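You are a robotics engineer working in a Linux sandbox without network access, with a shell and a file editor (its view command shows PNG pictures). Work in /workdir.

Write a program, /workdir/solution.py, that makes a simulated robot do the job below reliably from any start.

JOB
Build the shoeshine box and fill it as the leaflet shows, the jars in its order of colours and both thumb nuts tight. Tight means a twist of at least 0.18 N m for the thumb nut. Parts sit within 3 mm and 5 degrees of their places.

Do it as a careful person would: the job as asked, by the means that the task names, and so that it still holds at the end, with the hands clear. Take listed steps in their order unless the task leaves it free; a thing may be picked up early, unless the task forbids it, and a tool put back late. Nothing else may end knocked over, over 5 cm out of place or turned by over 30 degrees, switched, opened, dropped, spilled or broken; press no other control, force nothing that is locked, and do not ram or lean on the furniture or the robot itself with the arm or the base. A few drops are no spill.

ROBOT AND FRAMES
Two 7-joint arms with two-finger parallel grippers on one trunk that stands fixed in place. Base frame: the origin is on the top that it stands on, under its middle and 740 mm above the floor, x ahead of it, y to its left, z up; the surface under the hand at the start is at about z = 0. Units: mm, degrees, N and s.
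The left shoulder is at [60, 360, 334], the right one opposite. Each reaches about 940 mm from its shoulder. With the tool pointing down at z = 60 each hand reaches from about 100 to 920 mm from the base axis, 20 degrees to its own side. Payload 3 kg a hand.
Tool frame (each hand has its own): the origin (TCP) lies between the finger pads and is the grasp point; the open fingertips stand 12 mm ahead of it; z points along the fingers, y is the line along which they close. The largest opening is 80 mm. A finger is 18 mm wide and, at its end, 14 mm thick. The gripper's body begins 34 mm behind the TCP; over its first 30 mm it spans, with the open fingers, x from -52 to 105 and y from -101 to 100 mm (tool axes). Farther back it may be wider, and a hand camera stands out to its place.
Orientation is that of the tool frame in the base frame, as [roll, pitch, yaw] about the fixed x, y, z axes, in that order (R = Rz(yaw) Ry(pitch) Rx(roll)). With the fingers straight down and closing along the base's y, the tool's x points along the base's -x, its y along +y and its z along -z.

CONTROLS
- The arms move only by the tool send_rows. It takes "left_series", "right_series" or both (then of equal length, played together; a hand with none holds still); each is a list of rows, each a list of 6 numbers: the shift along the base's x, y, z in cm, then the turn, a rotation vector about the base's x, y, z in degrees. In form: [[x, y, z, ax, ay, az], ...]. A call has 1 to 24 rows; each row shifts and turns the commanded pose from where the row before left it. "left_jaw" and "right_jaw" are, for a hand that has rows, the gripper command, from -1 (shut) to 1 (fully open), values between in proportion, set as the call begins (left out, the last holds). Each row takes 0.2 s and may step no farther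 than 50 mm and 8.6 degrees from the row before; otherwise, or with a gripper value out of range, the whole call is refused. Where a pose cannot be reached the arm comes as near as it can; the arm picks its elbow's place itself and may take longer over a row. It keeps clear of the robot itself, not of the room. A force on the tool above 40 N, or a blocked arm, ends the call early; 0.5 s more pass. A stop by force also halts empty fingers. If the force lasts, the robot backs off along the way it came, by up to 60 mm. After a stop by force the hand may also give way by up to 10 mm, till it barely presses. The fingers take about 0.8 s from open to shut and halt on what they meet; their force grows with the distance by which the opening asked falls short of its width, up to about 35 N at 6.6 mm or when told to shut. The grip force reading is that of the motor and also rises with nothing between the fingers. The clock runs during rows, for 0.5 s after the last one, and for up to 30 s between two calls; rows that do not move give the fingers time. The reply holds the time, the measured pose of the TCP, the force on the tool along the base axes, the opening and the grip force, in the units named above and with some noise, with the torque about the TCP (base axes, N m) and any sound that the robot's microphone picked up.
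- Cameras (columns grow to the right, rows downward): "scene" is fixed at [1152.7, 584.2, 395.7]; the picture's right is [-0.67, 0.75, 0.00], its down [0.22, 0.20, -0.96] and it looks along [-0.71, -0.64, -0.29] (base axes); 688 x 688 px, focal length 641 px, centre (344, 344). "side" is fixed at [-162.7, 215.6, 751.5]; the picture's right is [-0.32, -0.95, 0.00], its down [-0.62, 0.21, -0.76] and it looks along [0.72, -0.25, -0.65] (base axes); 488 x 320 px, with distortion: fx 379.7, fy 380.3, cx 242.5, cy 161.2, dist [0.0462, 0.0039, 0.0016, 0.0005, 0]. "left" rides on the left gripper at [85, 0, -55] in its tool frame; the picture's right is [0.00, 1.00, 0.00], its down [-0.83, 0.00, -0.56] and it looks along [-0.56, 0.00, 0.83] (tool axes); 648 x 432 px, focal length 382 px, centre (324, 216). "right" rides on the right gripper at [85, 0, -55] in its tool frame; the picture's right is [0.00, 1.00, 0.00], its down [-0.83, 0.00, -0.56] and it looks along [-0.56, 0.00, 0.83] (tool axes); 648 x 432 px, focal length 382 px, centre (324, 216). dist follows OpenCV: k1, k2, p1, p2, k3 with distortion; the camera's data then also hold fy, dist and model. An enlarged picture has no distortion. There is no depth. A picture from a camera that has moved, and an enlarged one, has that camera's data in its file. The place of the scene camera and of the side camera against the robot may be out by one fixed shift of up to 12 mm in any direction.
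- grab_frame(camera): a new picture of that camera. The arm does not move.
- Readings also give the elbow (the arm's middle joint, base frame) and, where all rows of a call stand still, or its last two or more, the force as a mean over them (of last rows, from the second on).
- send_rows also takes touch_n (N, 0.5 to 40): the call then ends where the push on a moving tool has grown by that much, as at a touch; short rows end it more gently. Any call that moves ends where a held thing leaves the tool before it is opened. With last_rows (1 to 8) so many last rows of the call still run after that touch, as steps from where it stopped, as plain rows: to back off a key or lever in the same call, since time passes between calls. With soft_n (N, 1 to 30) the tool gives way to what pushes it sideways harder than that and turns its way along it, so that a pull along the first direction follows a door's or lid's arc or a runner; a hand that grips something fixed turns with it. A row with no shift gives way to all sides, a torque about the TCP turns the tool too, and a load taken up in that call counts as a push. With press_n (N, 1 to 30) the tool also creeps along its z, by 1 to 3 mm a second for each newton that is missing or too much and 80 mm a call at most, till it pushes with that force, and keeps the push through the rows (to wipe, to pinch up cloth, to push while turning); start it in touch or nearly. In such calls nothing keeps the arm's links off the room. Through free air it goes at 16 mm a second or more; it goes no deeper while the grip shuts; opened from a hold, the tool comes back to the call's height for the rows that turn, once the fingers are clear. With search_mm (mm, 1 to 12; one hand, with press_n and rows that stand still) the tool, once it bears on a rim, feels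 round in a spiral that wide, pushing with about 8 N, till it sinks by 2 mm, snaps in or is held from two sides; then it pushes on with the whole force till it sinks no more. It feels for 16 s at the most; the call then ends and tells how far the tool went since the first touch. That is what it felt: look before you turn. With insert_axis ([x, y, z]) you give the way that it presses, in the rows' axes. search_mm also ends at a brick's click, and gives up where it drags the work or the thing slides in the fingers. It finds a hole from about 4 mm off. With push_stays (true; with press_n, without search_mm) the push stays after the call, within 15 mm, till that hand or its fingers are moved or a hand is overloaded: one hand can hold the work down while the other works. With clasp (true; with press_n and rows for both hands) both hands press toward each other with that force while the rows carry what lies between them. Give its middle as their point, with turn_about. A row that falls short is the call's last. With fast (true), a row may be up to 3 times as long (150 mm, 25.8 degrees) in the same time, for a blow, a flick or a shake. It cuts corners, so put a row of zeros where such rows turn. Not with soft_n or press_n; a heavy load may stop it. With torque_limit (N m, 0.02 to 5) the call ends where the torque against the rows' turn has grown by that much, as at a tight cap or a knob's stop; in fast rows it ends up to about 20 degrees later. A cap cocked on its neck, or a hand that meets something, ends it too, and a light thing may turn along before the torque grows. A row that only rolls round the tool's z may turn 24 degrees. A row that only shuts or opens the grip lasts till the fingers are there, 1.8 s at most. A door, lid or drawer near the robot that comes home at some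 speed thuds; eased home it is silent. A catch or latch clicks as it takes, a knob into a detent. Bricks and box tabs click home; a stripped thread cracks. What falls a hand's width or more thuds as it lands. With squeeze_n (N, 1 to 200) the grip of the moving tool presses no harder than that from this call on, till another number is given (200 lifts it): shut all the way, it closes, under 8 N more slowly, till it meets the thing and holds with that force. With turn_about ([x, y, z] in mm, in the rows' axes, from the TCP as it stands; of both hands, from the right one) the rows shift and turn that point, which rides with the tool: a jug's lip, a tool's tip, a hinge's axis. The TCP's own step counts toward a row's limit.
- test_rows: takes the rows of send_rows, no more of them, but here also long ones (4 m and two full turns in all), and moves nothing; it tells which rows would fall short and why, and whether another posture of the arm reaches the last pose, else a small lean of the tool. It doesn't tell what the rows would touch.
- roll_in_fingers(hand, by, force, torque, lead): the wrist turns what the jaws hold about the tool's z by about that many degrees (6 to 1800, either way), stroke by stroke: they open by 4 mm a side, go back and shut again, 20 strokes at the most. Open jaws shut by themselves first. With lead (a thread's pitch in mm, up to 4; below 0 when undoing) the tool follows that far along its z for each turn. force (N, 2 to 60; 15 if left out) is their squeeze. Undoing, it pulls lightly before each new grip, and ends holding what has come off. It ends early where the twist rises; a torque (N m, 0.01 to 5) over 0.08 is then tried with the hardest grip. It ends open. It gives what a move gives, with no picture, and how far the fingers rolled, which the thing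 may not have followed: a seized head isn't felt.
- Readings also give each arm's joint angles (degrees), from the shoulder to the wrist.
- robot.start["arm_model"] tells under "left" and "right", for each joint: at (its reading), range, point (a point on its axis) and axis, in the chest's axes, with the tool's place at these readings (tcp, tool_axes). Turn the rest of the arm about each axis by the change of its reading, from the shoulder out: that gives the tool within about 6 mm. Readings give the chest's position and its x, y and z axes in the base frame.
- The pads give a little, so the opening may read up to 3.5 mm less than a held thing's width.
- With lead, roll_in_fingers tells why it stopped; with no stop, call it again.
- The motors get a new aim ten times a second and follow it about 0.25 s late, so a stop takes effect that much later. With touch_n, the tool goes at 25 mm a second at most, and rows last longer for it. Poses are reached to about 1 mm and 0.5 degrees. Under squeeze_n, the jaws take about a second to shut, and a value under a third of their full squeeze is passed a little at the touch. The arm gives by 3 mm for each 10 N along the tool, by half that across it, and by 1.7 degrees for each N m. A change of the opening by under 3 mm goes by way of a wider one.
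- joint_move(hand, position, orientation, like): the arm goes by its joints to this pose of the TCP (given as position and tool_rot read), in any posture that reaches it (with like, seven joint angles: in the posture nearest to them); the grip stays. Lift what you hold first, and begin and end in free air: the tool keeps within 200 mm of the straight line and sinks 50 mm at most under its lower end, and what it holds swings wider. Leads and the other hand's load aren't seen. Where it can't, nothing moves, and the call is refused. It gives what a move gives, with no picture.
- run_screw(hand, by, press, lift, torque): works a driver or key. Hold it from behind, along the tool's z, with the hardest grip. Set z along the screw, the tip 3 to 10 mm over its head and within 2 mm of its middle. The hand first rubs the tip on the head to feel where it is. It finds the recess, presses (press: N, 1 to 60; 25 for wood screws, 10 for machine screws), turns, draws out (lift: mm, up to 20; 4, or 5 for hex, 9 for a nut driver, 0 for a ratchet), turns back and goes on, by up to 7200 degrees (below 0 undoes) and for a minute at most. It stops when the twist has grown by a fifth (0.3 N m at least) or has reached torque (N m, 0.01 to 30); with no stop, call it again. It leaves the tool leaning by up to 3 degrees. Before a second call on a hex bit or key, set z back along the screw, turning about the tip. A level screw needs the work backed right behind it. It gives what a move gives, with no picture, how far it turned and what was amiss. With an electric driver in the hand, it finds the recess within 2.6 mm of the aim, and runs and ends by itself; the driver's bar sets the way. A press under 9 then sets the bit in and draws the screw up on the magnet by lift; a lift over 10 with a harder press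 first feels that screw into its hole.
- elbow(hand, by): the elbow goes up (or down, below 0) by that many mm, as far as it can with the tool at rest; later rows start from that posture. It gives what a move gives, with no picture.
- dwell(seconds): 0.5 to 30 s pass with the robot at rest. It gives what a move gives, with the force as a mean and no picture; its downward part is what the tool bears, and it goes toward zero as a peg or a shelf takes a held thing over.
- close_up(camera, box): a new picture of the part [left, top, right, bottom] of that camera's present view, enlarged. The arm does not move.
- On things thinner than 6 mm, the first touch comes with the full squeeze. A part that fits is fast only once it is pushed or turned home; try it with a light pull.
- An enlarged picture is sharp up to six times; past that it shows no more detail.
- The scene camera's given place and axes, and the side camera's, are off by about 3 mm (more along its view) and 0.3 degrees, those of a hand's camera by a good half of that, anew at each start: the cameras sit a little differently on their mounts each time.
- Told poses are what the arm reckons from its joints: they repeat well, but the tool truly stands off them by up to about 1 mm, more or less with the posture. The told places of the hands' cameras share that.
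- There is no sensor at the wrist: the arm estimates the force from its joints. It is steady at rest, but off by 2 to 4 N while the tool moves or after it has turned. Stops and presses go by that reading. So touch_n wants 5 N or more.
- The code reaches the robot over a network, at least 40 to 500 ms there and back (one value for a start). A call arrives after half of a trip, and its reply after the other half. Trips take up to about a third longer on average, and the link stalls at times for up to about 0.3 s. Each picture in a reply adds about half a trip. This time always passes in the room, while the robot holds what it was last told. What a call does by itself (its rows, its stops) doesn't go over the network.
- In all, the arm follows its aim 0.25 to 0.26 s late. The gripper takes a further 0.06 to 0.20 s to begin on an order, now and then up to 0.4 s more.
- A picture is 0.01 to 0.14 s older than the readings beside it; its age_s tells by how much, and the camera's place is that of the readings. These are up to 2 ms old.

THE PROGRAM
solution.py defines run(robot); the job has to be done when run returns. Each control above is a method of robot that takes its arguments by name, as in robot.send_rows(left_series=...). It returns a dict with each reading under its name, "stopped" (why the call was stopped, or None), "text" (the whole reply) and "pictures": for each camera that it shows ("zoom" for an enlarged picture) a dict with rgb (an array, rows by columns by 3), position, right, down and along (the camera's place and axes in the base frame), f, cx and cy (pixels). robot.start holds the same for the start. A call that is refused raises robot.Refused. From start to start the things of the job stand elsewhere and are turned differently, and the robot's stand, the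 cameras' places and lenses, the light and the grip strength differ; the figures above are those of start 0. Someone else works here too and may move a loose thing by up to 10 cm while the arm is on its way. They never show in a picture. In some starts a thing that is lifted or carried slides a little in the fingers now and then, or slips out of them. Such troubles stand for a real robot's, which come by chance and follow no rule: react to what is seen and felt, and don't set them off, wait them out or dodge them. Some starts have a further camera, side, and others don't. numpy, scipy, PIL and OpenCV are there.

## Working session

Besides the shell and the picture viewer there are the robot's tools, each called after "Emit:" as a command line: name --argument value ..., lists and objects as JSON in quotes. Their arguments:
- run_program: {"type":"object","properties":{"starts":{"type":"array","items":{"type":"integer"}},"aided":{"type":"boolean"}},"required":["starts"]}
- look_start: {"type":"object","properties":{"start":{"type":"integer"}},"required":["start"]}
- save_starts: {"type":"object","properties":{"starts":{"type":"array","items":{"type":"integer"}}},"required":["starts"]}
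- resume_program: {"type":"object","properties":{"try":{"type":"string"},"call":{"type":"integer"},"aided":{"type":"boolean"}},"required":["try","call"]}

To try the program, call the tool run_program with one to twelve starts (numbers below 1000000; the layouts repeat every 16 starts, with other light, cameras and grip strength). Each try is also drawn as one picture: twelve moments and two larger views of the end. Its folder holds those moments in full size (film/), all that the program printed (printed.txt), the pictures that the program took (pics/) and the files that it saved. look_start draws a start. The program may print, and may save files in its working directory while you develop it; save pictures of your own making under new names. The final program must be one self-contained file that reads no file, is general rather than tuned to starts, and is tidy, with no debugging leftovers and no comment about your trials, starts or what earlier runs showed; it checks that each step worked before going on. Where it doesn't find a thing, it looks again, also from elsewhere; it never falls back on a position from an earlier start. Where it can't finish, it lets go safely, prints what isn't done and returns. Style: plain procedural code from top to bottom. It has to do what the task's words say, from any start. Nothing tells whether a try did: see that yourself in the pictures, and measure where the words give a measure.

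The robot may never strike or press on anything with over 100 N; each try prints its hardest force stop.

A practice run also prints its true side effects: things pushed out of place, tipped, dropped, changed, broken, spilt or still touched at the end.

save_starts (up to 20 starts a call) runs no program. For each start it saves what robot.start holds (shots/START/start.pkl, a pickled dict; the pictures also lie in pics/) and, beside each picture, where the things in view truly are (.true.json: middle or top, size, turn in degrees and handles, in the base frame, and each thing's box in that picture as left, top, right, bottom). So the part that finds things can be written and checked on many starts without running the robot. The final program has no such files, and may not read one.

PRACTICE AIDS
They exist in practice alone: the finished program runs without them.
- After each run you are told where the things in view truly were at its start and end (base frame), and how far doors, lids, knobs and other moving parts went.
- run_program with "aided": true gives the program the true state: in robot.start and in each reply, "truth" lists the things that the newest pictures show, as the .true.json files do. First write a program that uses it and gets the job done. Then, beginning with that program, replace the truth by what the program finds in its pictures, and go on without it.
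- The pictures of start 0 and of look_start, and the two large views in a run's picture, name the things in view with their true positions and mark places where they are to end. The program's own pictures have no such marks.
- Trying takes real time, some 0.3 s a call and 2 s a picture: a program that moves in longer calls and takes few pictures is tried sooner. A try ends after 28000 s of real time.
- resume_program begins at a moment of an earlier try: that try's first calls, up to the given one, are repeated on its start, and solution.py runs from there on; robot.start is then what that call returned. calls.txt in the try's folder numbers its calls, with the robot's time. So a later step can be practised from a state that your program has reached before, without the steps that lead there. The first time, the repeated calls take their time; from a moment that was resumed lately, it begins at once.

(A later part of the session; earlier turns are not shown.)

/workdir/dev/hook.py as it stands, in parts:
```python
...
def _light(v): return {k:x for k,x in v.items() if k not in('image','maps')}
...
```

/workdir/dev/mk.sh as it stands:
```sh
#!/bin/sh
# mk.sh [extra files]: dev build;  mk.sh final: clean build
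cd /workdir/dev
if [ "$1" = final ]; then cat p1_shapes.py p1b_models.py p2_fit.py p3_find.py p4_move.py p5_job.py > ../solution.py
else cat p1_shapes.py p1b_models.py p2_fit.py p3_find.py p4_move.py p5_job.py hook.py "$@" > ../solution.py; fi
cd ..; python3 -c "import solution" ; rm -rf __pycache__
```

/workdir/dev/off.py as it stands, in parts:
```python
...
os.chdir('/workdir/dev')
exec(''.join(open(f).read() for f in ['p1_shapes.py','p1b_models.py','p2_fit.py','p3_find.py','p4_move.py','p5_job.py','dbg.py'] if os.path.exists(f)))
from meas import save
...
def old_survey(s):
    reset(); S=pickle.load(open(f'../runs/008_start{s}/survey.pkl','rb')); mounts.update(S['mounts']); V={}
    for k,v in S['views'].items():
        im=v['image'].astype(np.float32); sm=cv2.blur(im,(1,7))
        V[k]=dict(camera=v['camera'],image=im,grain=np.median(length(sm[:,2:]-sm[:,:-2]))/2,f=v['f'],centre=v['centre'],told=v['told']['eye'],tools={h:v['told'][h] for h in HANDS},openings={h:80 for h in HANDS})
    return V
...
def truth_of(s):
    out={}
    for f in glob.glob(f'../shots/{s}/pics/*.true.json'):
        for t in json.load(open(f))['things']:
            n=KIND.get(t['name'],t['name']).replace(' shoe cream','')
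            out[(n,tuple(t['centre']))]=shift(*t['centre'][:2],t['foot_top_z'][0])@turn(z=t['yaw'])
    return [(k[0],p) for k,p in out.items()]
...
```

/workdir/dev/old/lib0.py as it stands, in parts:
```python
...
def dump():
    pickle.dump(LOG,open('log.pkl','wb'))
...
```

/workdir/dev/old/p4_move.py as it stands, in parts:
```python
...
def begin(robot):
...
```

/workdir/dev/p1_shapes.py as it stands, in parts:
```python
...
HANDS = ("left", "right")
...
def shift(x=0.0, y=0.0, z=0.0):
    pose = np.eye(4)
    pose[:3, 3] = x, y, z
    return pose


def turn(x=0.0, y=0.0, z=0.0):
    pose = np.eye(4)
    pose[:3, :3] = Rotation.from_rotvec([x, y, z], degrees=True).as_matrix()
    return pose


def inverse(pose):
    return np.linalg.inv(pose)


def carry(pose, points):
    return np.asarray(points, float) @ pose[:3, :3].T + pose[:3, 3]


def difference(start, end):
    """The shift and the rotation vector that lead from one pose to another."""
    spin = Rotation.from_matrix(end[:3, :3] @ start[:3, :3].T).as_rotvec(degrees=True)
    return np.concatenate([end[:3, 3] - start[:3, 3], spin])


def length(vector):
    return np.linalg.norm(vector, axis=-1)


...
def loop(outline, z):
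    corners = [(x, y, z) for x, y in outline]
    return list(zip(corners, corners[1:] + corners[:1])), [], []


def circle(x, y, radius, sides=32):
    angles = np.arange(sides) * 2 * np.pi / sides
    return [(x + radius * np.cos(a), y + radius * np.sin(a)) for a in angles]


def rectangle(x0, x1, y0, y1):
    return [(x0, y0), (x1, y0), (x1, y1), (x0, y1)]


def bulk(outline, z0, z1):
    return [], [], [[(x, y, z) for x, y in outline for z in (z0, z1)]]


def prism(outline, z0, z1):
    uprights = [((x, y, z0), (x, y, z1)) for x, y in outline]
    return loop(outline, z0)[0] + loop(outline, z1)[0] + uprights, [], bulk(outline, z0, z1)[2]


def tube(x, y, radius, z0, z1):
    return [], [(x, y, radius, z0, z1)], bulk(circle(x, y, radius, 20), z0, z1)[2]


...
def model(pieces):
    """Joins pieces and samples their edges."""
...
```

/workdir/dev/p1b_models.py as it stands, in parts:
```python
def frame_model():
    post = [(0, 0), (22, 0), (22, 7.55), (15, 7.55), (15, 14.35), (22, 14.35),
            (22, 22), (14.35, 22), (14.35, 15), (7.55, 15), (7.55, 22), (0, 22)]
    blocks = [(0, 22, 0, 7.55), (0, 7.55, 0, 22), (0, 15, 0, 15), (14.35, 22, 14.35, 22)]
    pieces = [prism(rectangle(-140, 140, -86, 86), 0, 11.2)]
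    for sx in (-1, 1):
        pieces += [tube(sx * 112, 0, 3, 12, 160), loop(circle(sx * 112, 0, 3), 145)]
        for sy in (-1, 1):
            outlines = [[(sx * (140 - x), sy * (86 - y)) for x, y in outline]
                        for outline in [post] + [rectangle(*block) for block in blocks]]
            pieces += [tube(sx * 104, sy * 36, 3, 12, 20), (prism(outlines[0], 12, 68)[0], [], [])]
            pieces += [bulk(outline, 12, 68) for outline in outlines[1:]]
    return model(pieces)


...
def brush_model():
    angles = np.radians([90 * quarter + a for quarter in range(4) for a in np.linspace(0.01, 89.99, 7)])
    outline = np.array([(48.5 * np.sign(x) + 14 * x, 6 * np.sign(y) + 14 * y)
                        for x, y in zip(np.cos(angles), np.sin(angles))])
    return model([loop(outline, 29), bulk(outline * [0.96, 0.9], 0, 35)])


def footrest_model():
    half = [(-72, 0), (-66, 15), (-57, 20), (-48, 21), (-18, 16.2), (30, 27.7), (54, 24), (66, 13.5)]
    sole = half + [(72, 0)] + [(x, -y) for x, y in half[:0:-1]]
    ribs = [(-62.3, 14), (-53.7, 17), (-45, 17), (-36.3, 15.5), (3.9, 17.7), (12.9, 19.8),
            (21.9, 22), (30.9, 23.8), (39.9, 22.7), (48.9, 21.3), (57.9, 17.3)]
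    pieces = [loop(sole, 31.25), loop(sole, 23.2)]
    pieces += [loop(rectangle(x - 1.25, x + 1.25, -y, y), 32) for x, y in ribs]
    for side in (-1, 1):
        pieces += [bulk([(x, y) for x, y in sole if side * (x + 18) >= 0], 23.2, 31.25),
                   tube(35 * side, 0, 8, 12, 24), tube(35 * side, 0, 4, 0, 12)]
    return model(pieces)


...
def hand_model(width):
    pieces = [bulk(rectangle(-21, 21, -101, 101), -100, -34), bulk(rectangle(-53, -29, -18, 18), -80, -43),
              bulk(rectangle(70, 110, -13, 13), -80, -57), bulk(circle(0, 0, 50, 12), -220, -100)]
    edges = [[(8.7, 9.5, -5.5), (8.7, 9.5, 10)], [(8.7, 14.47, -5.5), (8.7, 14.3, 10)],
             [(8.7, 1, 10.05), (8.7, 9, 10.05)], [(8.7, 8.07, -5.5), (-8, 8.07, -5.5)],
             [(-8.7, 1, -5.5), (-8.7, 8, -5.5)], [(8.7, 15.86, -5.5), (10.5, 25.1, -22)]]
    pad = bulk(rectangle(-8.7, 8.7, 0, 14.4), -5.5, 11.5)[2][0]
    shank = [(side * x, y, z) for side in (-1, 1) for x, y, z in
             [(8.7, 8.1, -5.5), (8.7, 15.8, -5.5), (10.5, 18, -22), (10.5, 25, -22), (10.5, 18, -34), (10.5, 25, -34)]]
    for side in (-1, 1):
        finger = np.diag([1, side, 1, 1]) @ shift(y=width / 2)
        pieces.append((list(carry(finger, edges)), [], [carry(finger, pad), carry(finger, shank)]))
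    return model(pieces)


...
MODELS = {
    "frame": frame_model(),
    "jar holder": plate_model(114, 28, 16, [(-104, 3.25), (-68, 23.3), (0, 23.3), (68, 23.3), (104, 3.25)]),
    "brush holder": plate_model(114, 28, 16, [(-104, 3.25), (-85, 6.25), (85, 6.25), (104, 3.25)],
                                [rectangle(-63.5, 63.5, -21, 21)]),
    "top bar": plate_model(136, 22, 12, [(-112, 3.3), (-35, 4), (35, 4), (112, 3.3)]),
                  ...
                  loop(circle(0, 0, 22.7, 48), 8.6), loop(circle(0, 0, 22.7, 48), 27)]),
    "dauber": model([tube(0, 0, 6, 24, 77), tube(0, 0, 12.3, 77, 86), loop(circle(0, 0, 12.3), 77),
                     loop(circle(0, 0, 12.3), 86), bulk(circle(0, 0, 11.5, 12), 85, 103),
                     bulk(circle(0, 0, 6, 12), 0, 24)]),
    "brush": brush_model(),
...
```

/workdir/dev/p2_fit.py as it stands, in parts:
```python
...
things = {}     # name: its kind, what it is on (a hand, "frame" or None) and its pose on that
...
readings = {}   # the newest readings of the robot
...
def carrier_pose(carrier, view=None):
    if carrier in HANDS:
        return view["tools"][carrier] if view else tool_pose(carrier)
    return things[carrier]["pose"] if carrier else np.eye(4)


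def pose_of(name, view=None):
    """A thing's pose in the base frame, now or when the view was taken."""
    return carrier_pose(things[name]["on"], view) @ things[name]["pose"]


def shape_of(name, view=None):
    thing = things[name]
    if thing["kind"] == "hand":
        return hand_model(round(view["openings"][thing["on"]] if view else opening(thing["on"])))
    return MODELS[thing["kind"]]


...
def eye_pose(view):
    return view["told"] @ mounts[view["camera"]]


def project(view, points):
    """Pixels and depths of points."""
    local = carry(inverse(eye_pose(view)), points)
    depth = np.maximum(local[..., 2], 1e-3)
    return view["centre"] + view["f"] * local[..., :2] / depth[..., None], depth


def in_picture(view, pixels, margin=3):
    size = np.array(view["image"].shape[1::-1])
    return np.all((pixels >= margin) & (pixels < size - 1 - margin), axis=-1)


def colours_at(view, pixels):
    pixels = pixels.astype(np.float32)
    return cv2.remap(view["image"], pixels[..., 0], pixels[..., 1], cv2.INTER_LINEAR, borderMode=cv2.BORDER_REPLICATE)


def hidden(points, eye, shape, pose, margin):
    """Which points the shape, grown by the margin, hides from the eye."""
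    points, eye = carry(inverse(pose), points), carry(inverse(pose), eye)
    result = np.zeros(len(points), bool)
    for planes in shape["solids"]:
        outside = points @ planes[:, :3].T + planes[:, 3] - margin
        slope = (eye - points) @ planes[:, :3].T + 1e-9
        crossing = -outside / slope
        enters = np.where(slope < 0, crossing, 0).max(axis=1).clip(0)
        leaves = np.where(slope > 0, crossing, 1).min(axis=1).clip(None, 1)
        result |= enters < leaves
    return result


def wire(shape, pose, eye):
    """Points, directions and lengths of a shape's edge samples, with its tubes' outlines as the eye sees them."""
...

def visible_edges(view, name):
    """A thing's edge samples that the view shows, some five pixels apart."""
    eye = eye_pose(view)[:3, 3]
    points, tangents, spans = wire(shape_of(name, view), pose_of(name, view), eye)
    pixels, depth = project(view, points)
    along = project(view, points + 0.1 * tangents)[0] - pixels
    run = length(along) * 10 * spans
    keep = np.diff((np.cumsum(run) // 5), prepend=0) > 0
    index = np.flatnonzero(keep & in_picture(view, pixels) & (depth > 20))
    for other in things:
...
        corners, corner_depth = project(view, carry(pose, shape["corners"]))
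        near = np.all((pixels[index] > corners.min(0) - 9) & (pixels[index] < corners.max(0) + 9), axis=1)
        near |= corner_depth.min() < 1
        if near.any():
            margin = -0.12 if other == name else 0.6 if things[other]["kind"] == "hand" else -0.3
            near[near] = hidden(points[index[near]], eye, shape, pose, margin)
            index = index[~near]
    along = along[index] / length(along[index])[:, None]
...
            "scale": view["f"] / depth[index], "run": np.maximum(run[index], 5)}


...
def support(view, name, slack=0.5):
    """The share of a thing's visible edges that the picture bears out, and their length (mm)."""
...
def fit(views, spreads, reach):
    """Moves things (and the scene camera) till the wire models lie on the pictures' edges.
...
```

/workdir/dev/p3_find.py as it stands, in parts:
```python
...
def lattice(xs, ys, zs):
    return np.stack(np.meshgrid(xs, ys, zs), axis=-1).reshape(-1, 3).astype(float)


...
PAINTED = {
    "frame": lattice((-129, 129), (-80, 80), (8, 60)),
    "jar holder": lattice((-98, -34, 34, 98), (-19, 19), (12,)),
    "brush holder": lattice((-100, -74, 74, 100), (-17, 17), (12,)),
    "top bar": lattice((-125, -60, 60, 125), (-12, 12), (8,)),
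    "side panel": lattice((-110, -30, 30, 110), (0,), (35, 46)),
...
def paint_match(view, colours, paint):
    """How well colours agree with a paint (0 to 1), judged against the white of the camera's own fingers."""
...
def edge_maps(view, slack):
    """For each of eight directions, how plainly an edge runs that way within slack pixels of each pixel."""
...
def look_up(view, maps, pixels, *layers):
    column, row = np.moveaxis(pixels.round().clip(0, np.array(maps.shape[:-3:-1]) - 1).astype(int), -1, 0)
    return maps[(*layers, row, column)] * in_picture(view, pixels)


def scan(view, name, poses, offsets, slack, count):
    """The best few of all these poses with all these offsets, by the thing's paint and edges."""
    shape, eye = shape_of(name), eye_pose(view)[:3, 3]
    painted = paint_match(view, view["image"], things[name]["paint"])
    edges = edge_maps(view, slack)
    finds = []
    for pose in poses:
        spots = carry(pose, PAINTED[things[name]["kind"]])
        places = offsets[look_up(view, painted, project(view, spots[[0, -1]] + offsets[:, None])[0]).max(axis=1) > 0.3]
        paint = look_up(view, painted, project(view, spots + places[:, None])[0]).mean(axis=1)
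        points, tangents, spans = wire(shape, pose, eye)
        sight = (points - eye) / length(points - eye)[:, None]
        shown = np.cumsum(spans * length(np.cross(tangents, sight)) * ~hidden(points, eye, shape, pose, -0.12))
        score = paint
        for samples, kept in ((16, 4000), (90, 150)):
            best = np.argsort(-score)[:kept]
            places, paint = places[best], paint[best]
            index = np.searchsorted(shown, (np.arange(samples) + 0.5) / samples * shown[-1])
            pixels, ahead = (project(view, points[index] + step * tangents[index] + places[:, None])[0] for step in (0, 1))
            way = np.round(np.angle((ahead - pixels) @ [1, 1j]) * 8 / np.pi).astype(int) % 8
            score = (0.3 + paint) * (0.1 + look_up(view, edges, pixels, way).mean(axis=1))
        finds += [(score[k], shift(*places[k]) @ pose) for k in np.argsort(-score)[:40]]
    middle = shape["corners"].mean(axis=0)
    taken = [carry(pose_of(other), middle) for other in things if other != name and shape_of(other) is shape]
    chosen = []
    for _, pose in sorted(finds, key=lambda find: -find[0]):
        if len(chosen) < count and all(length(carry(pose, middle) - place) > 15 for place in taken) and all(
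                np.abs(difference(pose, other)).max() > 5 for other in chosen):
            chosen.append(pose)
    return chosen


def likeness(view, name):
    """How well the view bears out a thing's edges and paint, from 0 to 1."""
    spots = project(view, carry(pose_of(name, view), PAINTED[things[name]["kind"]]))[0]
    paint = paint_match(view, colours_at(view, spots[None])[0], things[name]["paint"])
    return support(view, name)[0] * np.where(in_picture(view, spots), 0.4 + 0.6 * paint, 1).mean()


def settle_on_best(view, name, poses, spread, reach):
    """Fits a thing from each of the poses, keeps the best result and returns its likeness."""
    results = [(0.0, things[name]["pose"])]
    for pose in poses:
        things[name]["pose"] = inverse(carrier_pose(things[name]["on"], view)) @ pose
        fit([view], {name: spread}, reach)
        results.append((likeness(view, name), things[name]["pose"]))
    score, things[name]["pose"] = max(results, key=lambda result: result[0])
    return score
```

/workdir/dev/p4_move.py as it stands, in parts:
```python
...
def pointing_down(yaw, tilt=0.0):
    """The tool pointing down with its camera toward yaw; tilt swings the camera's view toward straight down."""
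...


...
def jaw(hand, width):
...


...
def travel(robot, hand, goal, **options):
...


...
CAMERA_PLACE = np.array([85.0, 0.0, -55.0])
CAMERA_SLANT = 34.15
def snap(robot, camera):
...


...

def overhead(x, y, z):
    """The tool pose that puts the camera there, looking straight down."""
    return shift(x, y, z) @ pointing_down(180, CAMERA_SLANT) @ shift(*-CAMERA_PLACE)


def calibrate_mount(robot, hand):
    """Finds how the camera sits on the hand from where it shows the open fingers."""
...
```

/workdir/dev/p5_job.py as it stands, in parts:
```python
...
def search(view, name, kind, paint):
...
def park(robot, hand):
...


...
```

View /workdir/pics/a.png

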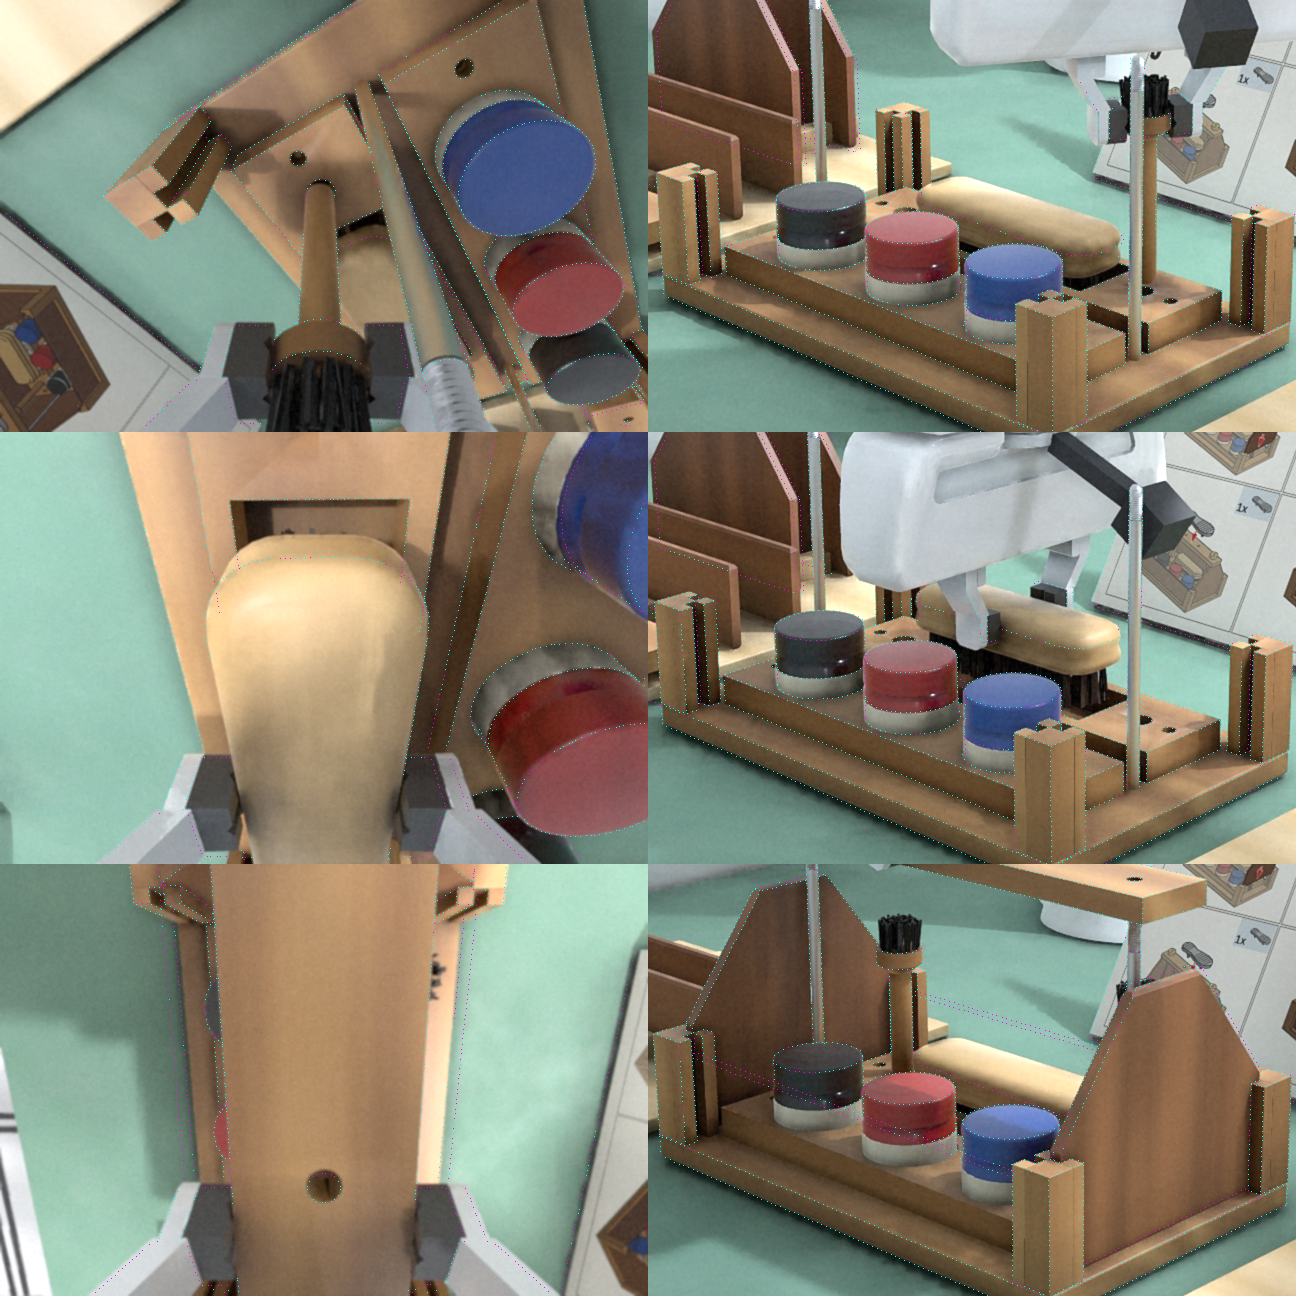

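```bash
cd /workdir/dev; export OMP_NUM_THREADS=1 OPENBLAS_NUM_THREADS=1
cat > rep.py <<'E'
def rep(f,*pairs):
    s=open('/workdir/dev/'+f).read()
    for a,b in zip(pairs[::2],pairs[1::2]):
        assert s.count(a)==1,(f,a,s.count(a))
        s=s.replace(a,b)
    open('/workdir/dev/'+f,'w').write(s)
def redef(f,name,new):
    import re
    s=open('/workdir/dev/'+f).read()
    m=re.search(r'^def '+name+r'\(.*?(?=^\S|\Z)',s,re.S|re.M); assert m,name
    s=s[:m.start()]+(new.strip('\n')+'\n\n\n' if new else '')+s[m.end():]
    open('/workdir/dev/'+f,'w').write(s)
E
python3 - <<'E'
from rep import *
rep('p1b_models.py','0, 11.2)','0, 13.2)','3, 12, 160), loop(circle(sx * 112, 0, 3), 145)','3, 14, 160), loop(circle(sx * 112, 0, 3), 147)','3, 12, 20), (prism(outlines[0], 12, 68)','3, 14, 22), (prism(outlines[0], 14, 70)','bulk(outline, 12, 68)','bulk(outline, 14, 70)',
 'model([loop(outline, 29), bulk(outline * [0.96, 0.9], 0, 35)])','model([loop(outline, 22), loop(outline, 33.5), bulk(outline, 22, 33.5), bulk(outline * [0.94, 0.8], 0, 22)])',
 '''tube(0, 0, 6, 24, 77), tube(0, 0, 12.3, 77, 86), loop(circle(0, 0, 12.3), 77),
                     loop(circle(0, 0, 12.3), 86), bulk(circle(0, 0, 11.5, 12), 85, 103),
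                     bulk(circle(0, 0, 6, 12), 0, 24)]),''','''tube(0, 0, 6, 0, 77), loop(circle(0, 0, 6), 0.5), tube(0, 0, 12.3, 77, 86),
                     loop(circle(0, 0, 12.3), 77), loop(circle(0, 0, 12.3), 86), bulk(circle(0, 0, 11.5, 12), 85, 103)]),''',
 'tube(35 * side, 0, 8, 12, 24), tube(35 * side, 0, 4, 0, 12)','tube(35 * side, 0, 8, 11, 24), tube(35 * side, 0, 4, 0, 11)')
redef('p3_find.py','scan','''
def scan(view, name, poses, offsets, slack, count):
    """The best few of all these poses with all these offsets, by the thing's paint and edges."""
    shape, eye = shape_of(name), eye_pose(view)[:3, 3]
    painted = paint_match(view, view["image"], things[name]["paint"])
    edges = edge_maps(view, slack)
    finds = []
    for pose in poses:
        spots = carry(pose, PAINTED[things[name]["kind"]])
        places = offsets[look_up(view, painted, project(view, spots[[0, -1]] + offsets[:, None])[0]).max(axis=1) > 0.3]
        paint = look_up(view, painted, project(view, spots + places[:, None])[0]).mean(axis=1)
        points, tangents, spans = wire(shape, pose, eye)
        sight = (points - eye) / length(points - eye)[:, None]
        shown = np.cumsum(spans * length(np.cross(tangents, sight)))
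        index = np.searchsorted(shown, np.linspace(0, shown[-1], 200, endpoint=False))
        index = index[~hidden(points[index], eye, shape, pose, -0.12)]
        score = paint
        for samples, kept in ((index[::7], 2000), (index, 100)):
            best = np.argsort(-score)[:kept]
            places, paint = places[best], paint[best]
            pixels, ahead = (project(view, points[samples] + step * tangents[samples] + places[:, None])[0]
                             for step in (0, 1))
            way = np.round(np.angle((ahead - pixels) @ [1, 1j]) * 8 / np.pi).astype(int) % 8
            score = (0.3 + paint) * (0.1 + look_up(view, edges, pixels, way).mean(axis=1))
        finds += [(score[k], shift(*places[k]) @ pose) for k in np.argsort(-score)[:50]]
    tried, chosen = [], []
    for _, pose in sorted(finds, key=lambda find: -find[0])[:400]:
        corners = carry(pose, shape["corners"])
        if len(chosen) < count and all(length(corners - other).mean() > 7 for other in tried):
            tried.append(corners)
            chosen += [] if taken(name, pose) else [pose]
    return chosen


def taken(name, pose):
    """Whether a like thing is known to be there."""
    middle = shape_of(name)["corners"].mean(axis=0)
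    return any(length(carry(pose, middle) - carry(pose_of(other), middle)) < 15
               for other in things if other != name and things[other]["kind"] == things[name]["kind"])
''')
redef('p3_find.py','likeness','''
def likeness(views, name):
    """How well all the views that show a thing bear out its edges and its paint, from 0 to 1."""
    scores, extents = np.array([support(view, name) for view in views]).T
    for k, view in enumerate(views):
        spots = carry(pose_of(name, view), PAINTED[things[name]["kind"]])
        pixels = project(view, spots)[0]
        shown = in_picture(view, pixels) & ~covered(view, spots, name, False)
        if view["camera"] in HANDS and shown.any():
            scores[k] *= 0.5 + 0.5 * paint_match(view, colours_at(view, pixels[None, shown]), things[name]["paint"]).mean()
    return scores[extents >= 0.4 * extents.max()].min()
''')
redef('p3_find.py','settle_on_best','''
def settle_on_best(views, name, poses, spread, reach):
    """Fits a thing from each of the poses, keeps the best result and returns its likeness."""
    results = [(0.0, things[name]["pose"])]
    for pose in poses:
        things[name]["pose"] = inverse(carrier_pose(things[name]["on"], views[0])) @ pose
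        fit(views, {name: spread}, reach)
        if not taken(name, pose_of(name, views[0])):
            results.append((likeness(views, name), things[name]["pose"]))
    score, things[name]["pose"] = max(results, key=lambda result: result[0])
    return score
''')
redef('p2_fit.py','visible_edges','''
def covered(view, points, name, by_itself):
    """Which of a thing's points other things hide in the view."""
    pixels = project(view, points)[0]
    result = np.zeros(len(points), bool)
    for other in things:
        shape, pose = shape_of(other, view), pose_of(other, view)
        corners, depth = project(view, carry(pose, shape["corners"]))
        near = np.all((pixels > corners.min(0) - 9) & (pixels < corners.max(0) + 9), axis=1) | (depth.min() < 1)
        near &= ~result
        if near.any() and (by_itself or other != name):
            margin = -0.12 if other == name else 0.6 if things[other]["kind"] == "hand" else -0.3
            result[near] = hidden(points[near], eye_pose(view)[:3, 3], shape, pose, margin)
    return result


def visible_edges(view, name):
    """A thing's edge samples that the view shows, some five pixels apart."""
    points, tangents, spans = wire(shape_of(name, view), pose_of(name, view), eye_pose(view)[:3, 3])
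    pixels, depth = project(view, points)
    along = project(view, points + 0.1 * tangents)[0] - pixels
    run = length(along) * 10 * spans
    index = np.flatnonzero((np.diff(np.cumsum(run) // 5, prepend=0) > 0) & in_picture(view, pixels) & (depth > 20))
    index = index[~covered(view, points[index], name, True)]
    along = along[index] / length(along[index])[:, None]
    return {"points": points[index], "pixels": pixels[index], "along": along, "across": along[:, ::-1] * [1, -1],
            "scale": view["f"] / depth[index], "run": np.maximum(run[index], 5)}
''')
rep('p2_fit.py','''    size = np.array(view["image"].shape[1::-1])
    return np.all((pixels >= margin) & (pixels < size - 1 - margin), axis=-1)''','''    inside = (pixels >= margin) & (pixels < np.array(view["image"].shape[1::-1]) - 1 - margin)
    return inside[..., 0] & inside[..., 1]''')
rep('p1_shapes.py','''    return np.asarray(points, float) @ pose[:3, :3].T + pose[:3, 3]''','''    points = np.asarray(points, float)
    return (points.reshape(-1, 3) @ pose[:3, :3].T + pose[:3, 3]).reshape(points.shape)''')
E
cat > t_find.py <<'E'
exec(open('off.py').read())
PARTS=[('frame','frame','wood',0,180,'FR'),('leaflet','leaflet','paper',2,360,'P'),('jar holder','jar holder','wood',9,180,'LP'),('brush holder','brush holder','wood',9,180,'LP')]+[(c+' jar','jar',c,9,0,'LP') for c in('black','red','blue')]+[('brush','brush','pale wood',9,180,'LP'),('dauber 1','dauber','bristle',9,0,'LP'),('dauber 2','dauber','bristle',9,0,'LP'),('top bar','top bar','wood',17,180,'RF'),('footrest','footrest','iron',12,360,'RF'),('nut 1','nut','brass',9,30,'RF'),('nut 2','nut','brass',9,30,'RF'),('end panel 1','end panel','dark wood',9,180,'RF'),('end panel 2','end panel','dark wood',9,180,'RF'),('side panel 1','side panel','dark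 wood',9,180,'RF'),('side panel 2','side panel','dark wood',9,180,'RF'),('side panel 3','side panel','dark wood',9,180,'RF'),('end panel 3','end panel','dark wood',9,180,'RF'),('dauber 3','dauber','bristle',9,0,'LP'),('brush 3','brush','pale wood',9,180,'LP')]
ims=[];res={}
for s in map(int,sys.argv[1:]):
    V=old_survey(s); T=truth_of(s)
    for h in HANDS: readings[h+'_gripper_width']=80
    for name,kind,paint,z,sym,vk in PARTS:
        t0=time.time(); v=V[vk[0]]; e=eye_pose(v)[:3,3]
        things[name]=dict(kind=kind,paint=paint,on=None,pose=np.eye(4))
        r=min(length(MODELS[kind]['corners'][:,:2]).max(),120)
        poses=[shift(e[0],e[1],z)@turn(z=a) for a in np.arange(0,sym+1e-3,np.degrees(5/r))]
        c=scan(v,name,poses,lattice(np.arange(-260,260,4),np.arange(-340,340,4),(0,)),2,8); t1=time.time()
        sc=settle_on_best([V[k] for k in vk],name,c,(4,4,3,.2,.2,3),6)
        p=things[name]['pose']; tr=[q for n,q in T if n==name.rstrip(' 123')] or [p]
        q=min(tr,key=lambda q:length(q[:3,3]-p[:3,3])); d=difference(q,p); d[5]=(d[5]+sym/2)%sym-sym/2 if sym else 0
        res.setdefault(name,[]).append([sc,*d[[0,1,2,5]],t1-t0,time.time()-t1])
        if 'panel' in name: print(round(p[0,3]),end=' ')
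        if name.endswith('3'): del things[name]
    print()
for n,r in res.items(): r=np.array(r); print(n.ljust(13),r[:,0],np.abs(r[:,1:]).max(0).round(1))
E
(python3 t_find.py 0 1 2 3 4 > /tmp/a.txt & python3 t_find.py 6 8 10 13 > /tmp/b.txt; wait); paste /tmp/a.txt <(cut -c14- /tmp/b.txt); head -4 /tmp/b.txt
```

```text
367 411 580 579 580 565 	00 580 500 
410 366 454 499 454 462 	98 453 499 
497 409 454 498 498 498 	80 500 411 
411 500 455 455 455 499 	99 454 499 
411 499 456 581 499 462 	 [0.48 0.51 0.49 0.55] [0.9 1.2 0.3 0.1 1.6 0.7]
frame         [0.49 0.49 0.5  0.51 0.45] [1.8 0.8 0.8 0.4 1.5 0.7]	 [0.   0.92 0.92 0.  ] [0.  0.  0.  0.  2.7 0.1]
leaflet       [0.91 0.91 0.   0.9  0.  ] [0.  0.  0.  0.  2.6 0.1]	 [0.   0.74 0.65 0.  ] [636.  212.    9.   89.    1.1   0.3]
jar holder    [0.74 0.61 0.   0.62 0.  ] [644.  225.    9.   90.    1.2   0.3]	 [0.   0.75 0.73 0.  ] [550.  213.    9.   89.    1.1   0.3]
brush holder  [0.77 0.65 0.   0.74 0.  ] [559.  219.    9.   90.    1.1   0.3]	 [0.   0.7  0.62 0.  ] [467.  217.    9.    0.    0.2   0.1]
black jar     [0.71 0.71 0.   0.6  0.  ] [476.  217.    9.    0.    0.2   0.2]	 [0.   0.65 0.6  0.  ] [473.  301.    9.    0.    0.2   0.2]
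red jar       [0.52 0.72 0.   0.57 0.  ] [470.  302.    9.    0.    0.2   0.2]	 [0.   0.73 0.74 0.  ] [462.  132.    9.    0.    0.2   0.3]
blue jar      [0.76 0.81 0.   0.71 0.  ] [482.  132.    9.    0.    0.2   0.2]	 [0.   0.64 0.52 0.  ] [381.  162.    9.   89.    0.6   0.2]
brush         [0.51 0.61 0.   0.55 0.  ] [397.  157.    9.   90.    0.6   0.2]	 [0.   0.65 0.5  0.  ] [388.  277.    9.    0.    0.2   0.2]
dauber 1      [0.55 0.64 0.   0.54 0.  ] [389.  272.    9.    0.    0.2   0.2]	 [0.   0.5  0.43 0.  ] [388.  277.    9.    0.    0.2   0.2]
dauber 2      [0.53 0.59 0.   0.44 0.  ] [389.  272.    9.    0.    0.2   0.2]	 [0.8  0.85 0.88 0.85] [1.2 1.4 0.5 0.1 1.2 0.3]
top bar       [0.83 0.85 0.71 0.86 0.85] [2.2 1.  1.6 0.2 1.  0.3]	 [0.87 0.9  0.9  0.88] [1.1 1.3 1.1 0.2 1.8 0.4]
footrest      [0.78 0.87 0.84 0.84 0.88] [2.  0.8 1.9 0.3 1.5 0.4]	 [0.8  0.87 0.83 0.74] [ 1.4 51.7  2.2 11.1  0.3  0.2]
nut 1         [0.73 0.74 0.74 0.82 0.74] [ 1.7 52.3  2.1 10.2  0.3  0.2]	 [0.79 0.81 0.78 0.68] [ 0.9 52.3  1.8  9.1  0.3  0.2]
nut 2         [0.7  0.71 0.71 0.81 0.72] [ 1.5 53.   1.3  7.1  0.3  0.2]	 [0.3  0.79 0.65 0.31] [88.3 47.6  4.1  1.1  0.7  0.3]
end panel 1   [0.49 0.8  0.45 0.69 0.69] [85.  51.7  2.2  0.8  0.7  0.2]	 [0.28 0.53 0.33 0.8 ] [90.1 45.5  3.5  3.2  0.6  0.2]
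end panel 2   [0.47 0.65 0.67 0.37 0.44] [87.8 17.9  4.7  1.3  0.7  0.3]	 [0.63 0.63 0.53 0.63] [1.8 2.5 3.5 0.2 1.  0.3]
side panel 1  [0.61 0.63 0.64 0.59 0.57] [80.1  7.6  4.1  0.1  1.   0.3]	 [0.49 0.55 0.52 0.5 ] [79.5  3.2  1.8  0.4  1.1  0.3]
side panel 2  [0.68 0.46 0.48 0.33 0.54] [80.5 61.   2.1  0.2  1.   0.3]	 [0.44 0.31 0.33 0.34] [80.5 36.   4.6  0.2  1.1  0.3]
side panel 3  [0.85 0.34 0.37 0.33 0.42] [79.7 87.9  2.8  0.4  1.   0.3]	 [0.36 0.49 0.73 0.29] [88.8 55.8  3.4  1.7  0.7  0.3]
end panel 3   [0.34 0.27 0.36 0.4  0.35] [152.6  50.3   3.5   9.7   0.7   0.3]	 [0.  0.3 0.2 0. ] [388.  277.    9.    0.    0.3   0.2]
dauber 3      [0.15 0.13 0.   0.28 0.  ] [389.  272.    9.    0.    0.2   0.2]	 [0.   0.35 0.37 0.  ] [381.  162.   18.2  89.    0.6   0.3]
brush 3       [0.32 0.39 0.   0.35 0.  ] [397.  157.   17.   90.    0.6   0.3]	
500 464 456 500 580 500 
410 498 454 498 453 499 
367 502 455 580 500 411 
499 410 454 499 454 499 
```

```bash
cd /workdir/dev; export OMP_NUM_THREADS=1 OPENBLAS_NUM_THREADS=1
python3 - <<'E'
from rep import *
rep('p1b_models.py','bulk(rectangle(70, 110, -13, 13), -80, -57)','bulk(rectangle(70, 110, -13, 13), -80, -48)')
rep('p2_fit.py','''        leaves = np.where(slope > 0, crossing, 1).min(axis=1).clip(None, 1)
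        result |= enters < leaves''','''        leaves = np.where(slope > 0, crossing, 1).min(axis=1)
        result |= (enters < leaves) & (leaves < 1)''')
redef('p4_move.py','overhead','''
def look_over(robot, hand, x, y, distance):
    """Two pictures of a place on the table, from above and a little to either side."""
    views = []
    for side in (1, -1):
        camera = shift(x, y) @ turn(x=7 * side, y=8 * side) @ shift(z=distance)
        travel(robot, hand, camera @ pointing_down(180, CAMERA_SLANT) @ shift(*-CAMERA_PLACE), **jaw(hand, 80))
        views.append(snap(robot, hand))
    return views
''')
E
cat > x1.py <<'E'
def experiment(robot):
    begin(robot); out={}
    out['L']=look_over(robot,'left',510,230,450)
    out['R']=look_over(robot,'right',510,-410,450)
    print([calibrate_mount(robot,h) for h in HANDS])
    park(robot,'right')
    out['F']=look_over(robot,'left',420,-20,540)
    out['S']=[snap(robot,'scene')]
    pickle.dump(dict(views={k:[_light(v) for v in vs] for k,vs in out.items()},mounts=mounts),open('survey.pkl','wb'))
    print('.'*3000)
E
./mk.sh x1.py
```

```text
(no output)
```

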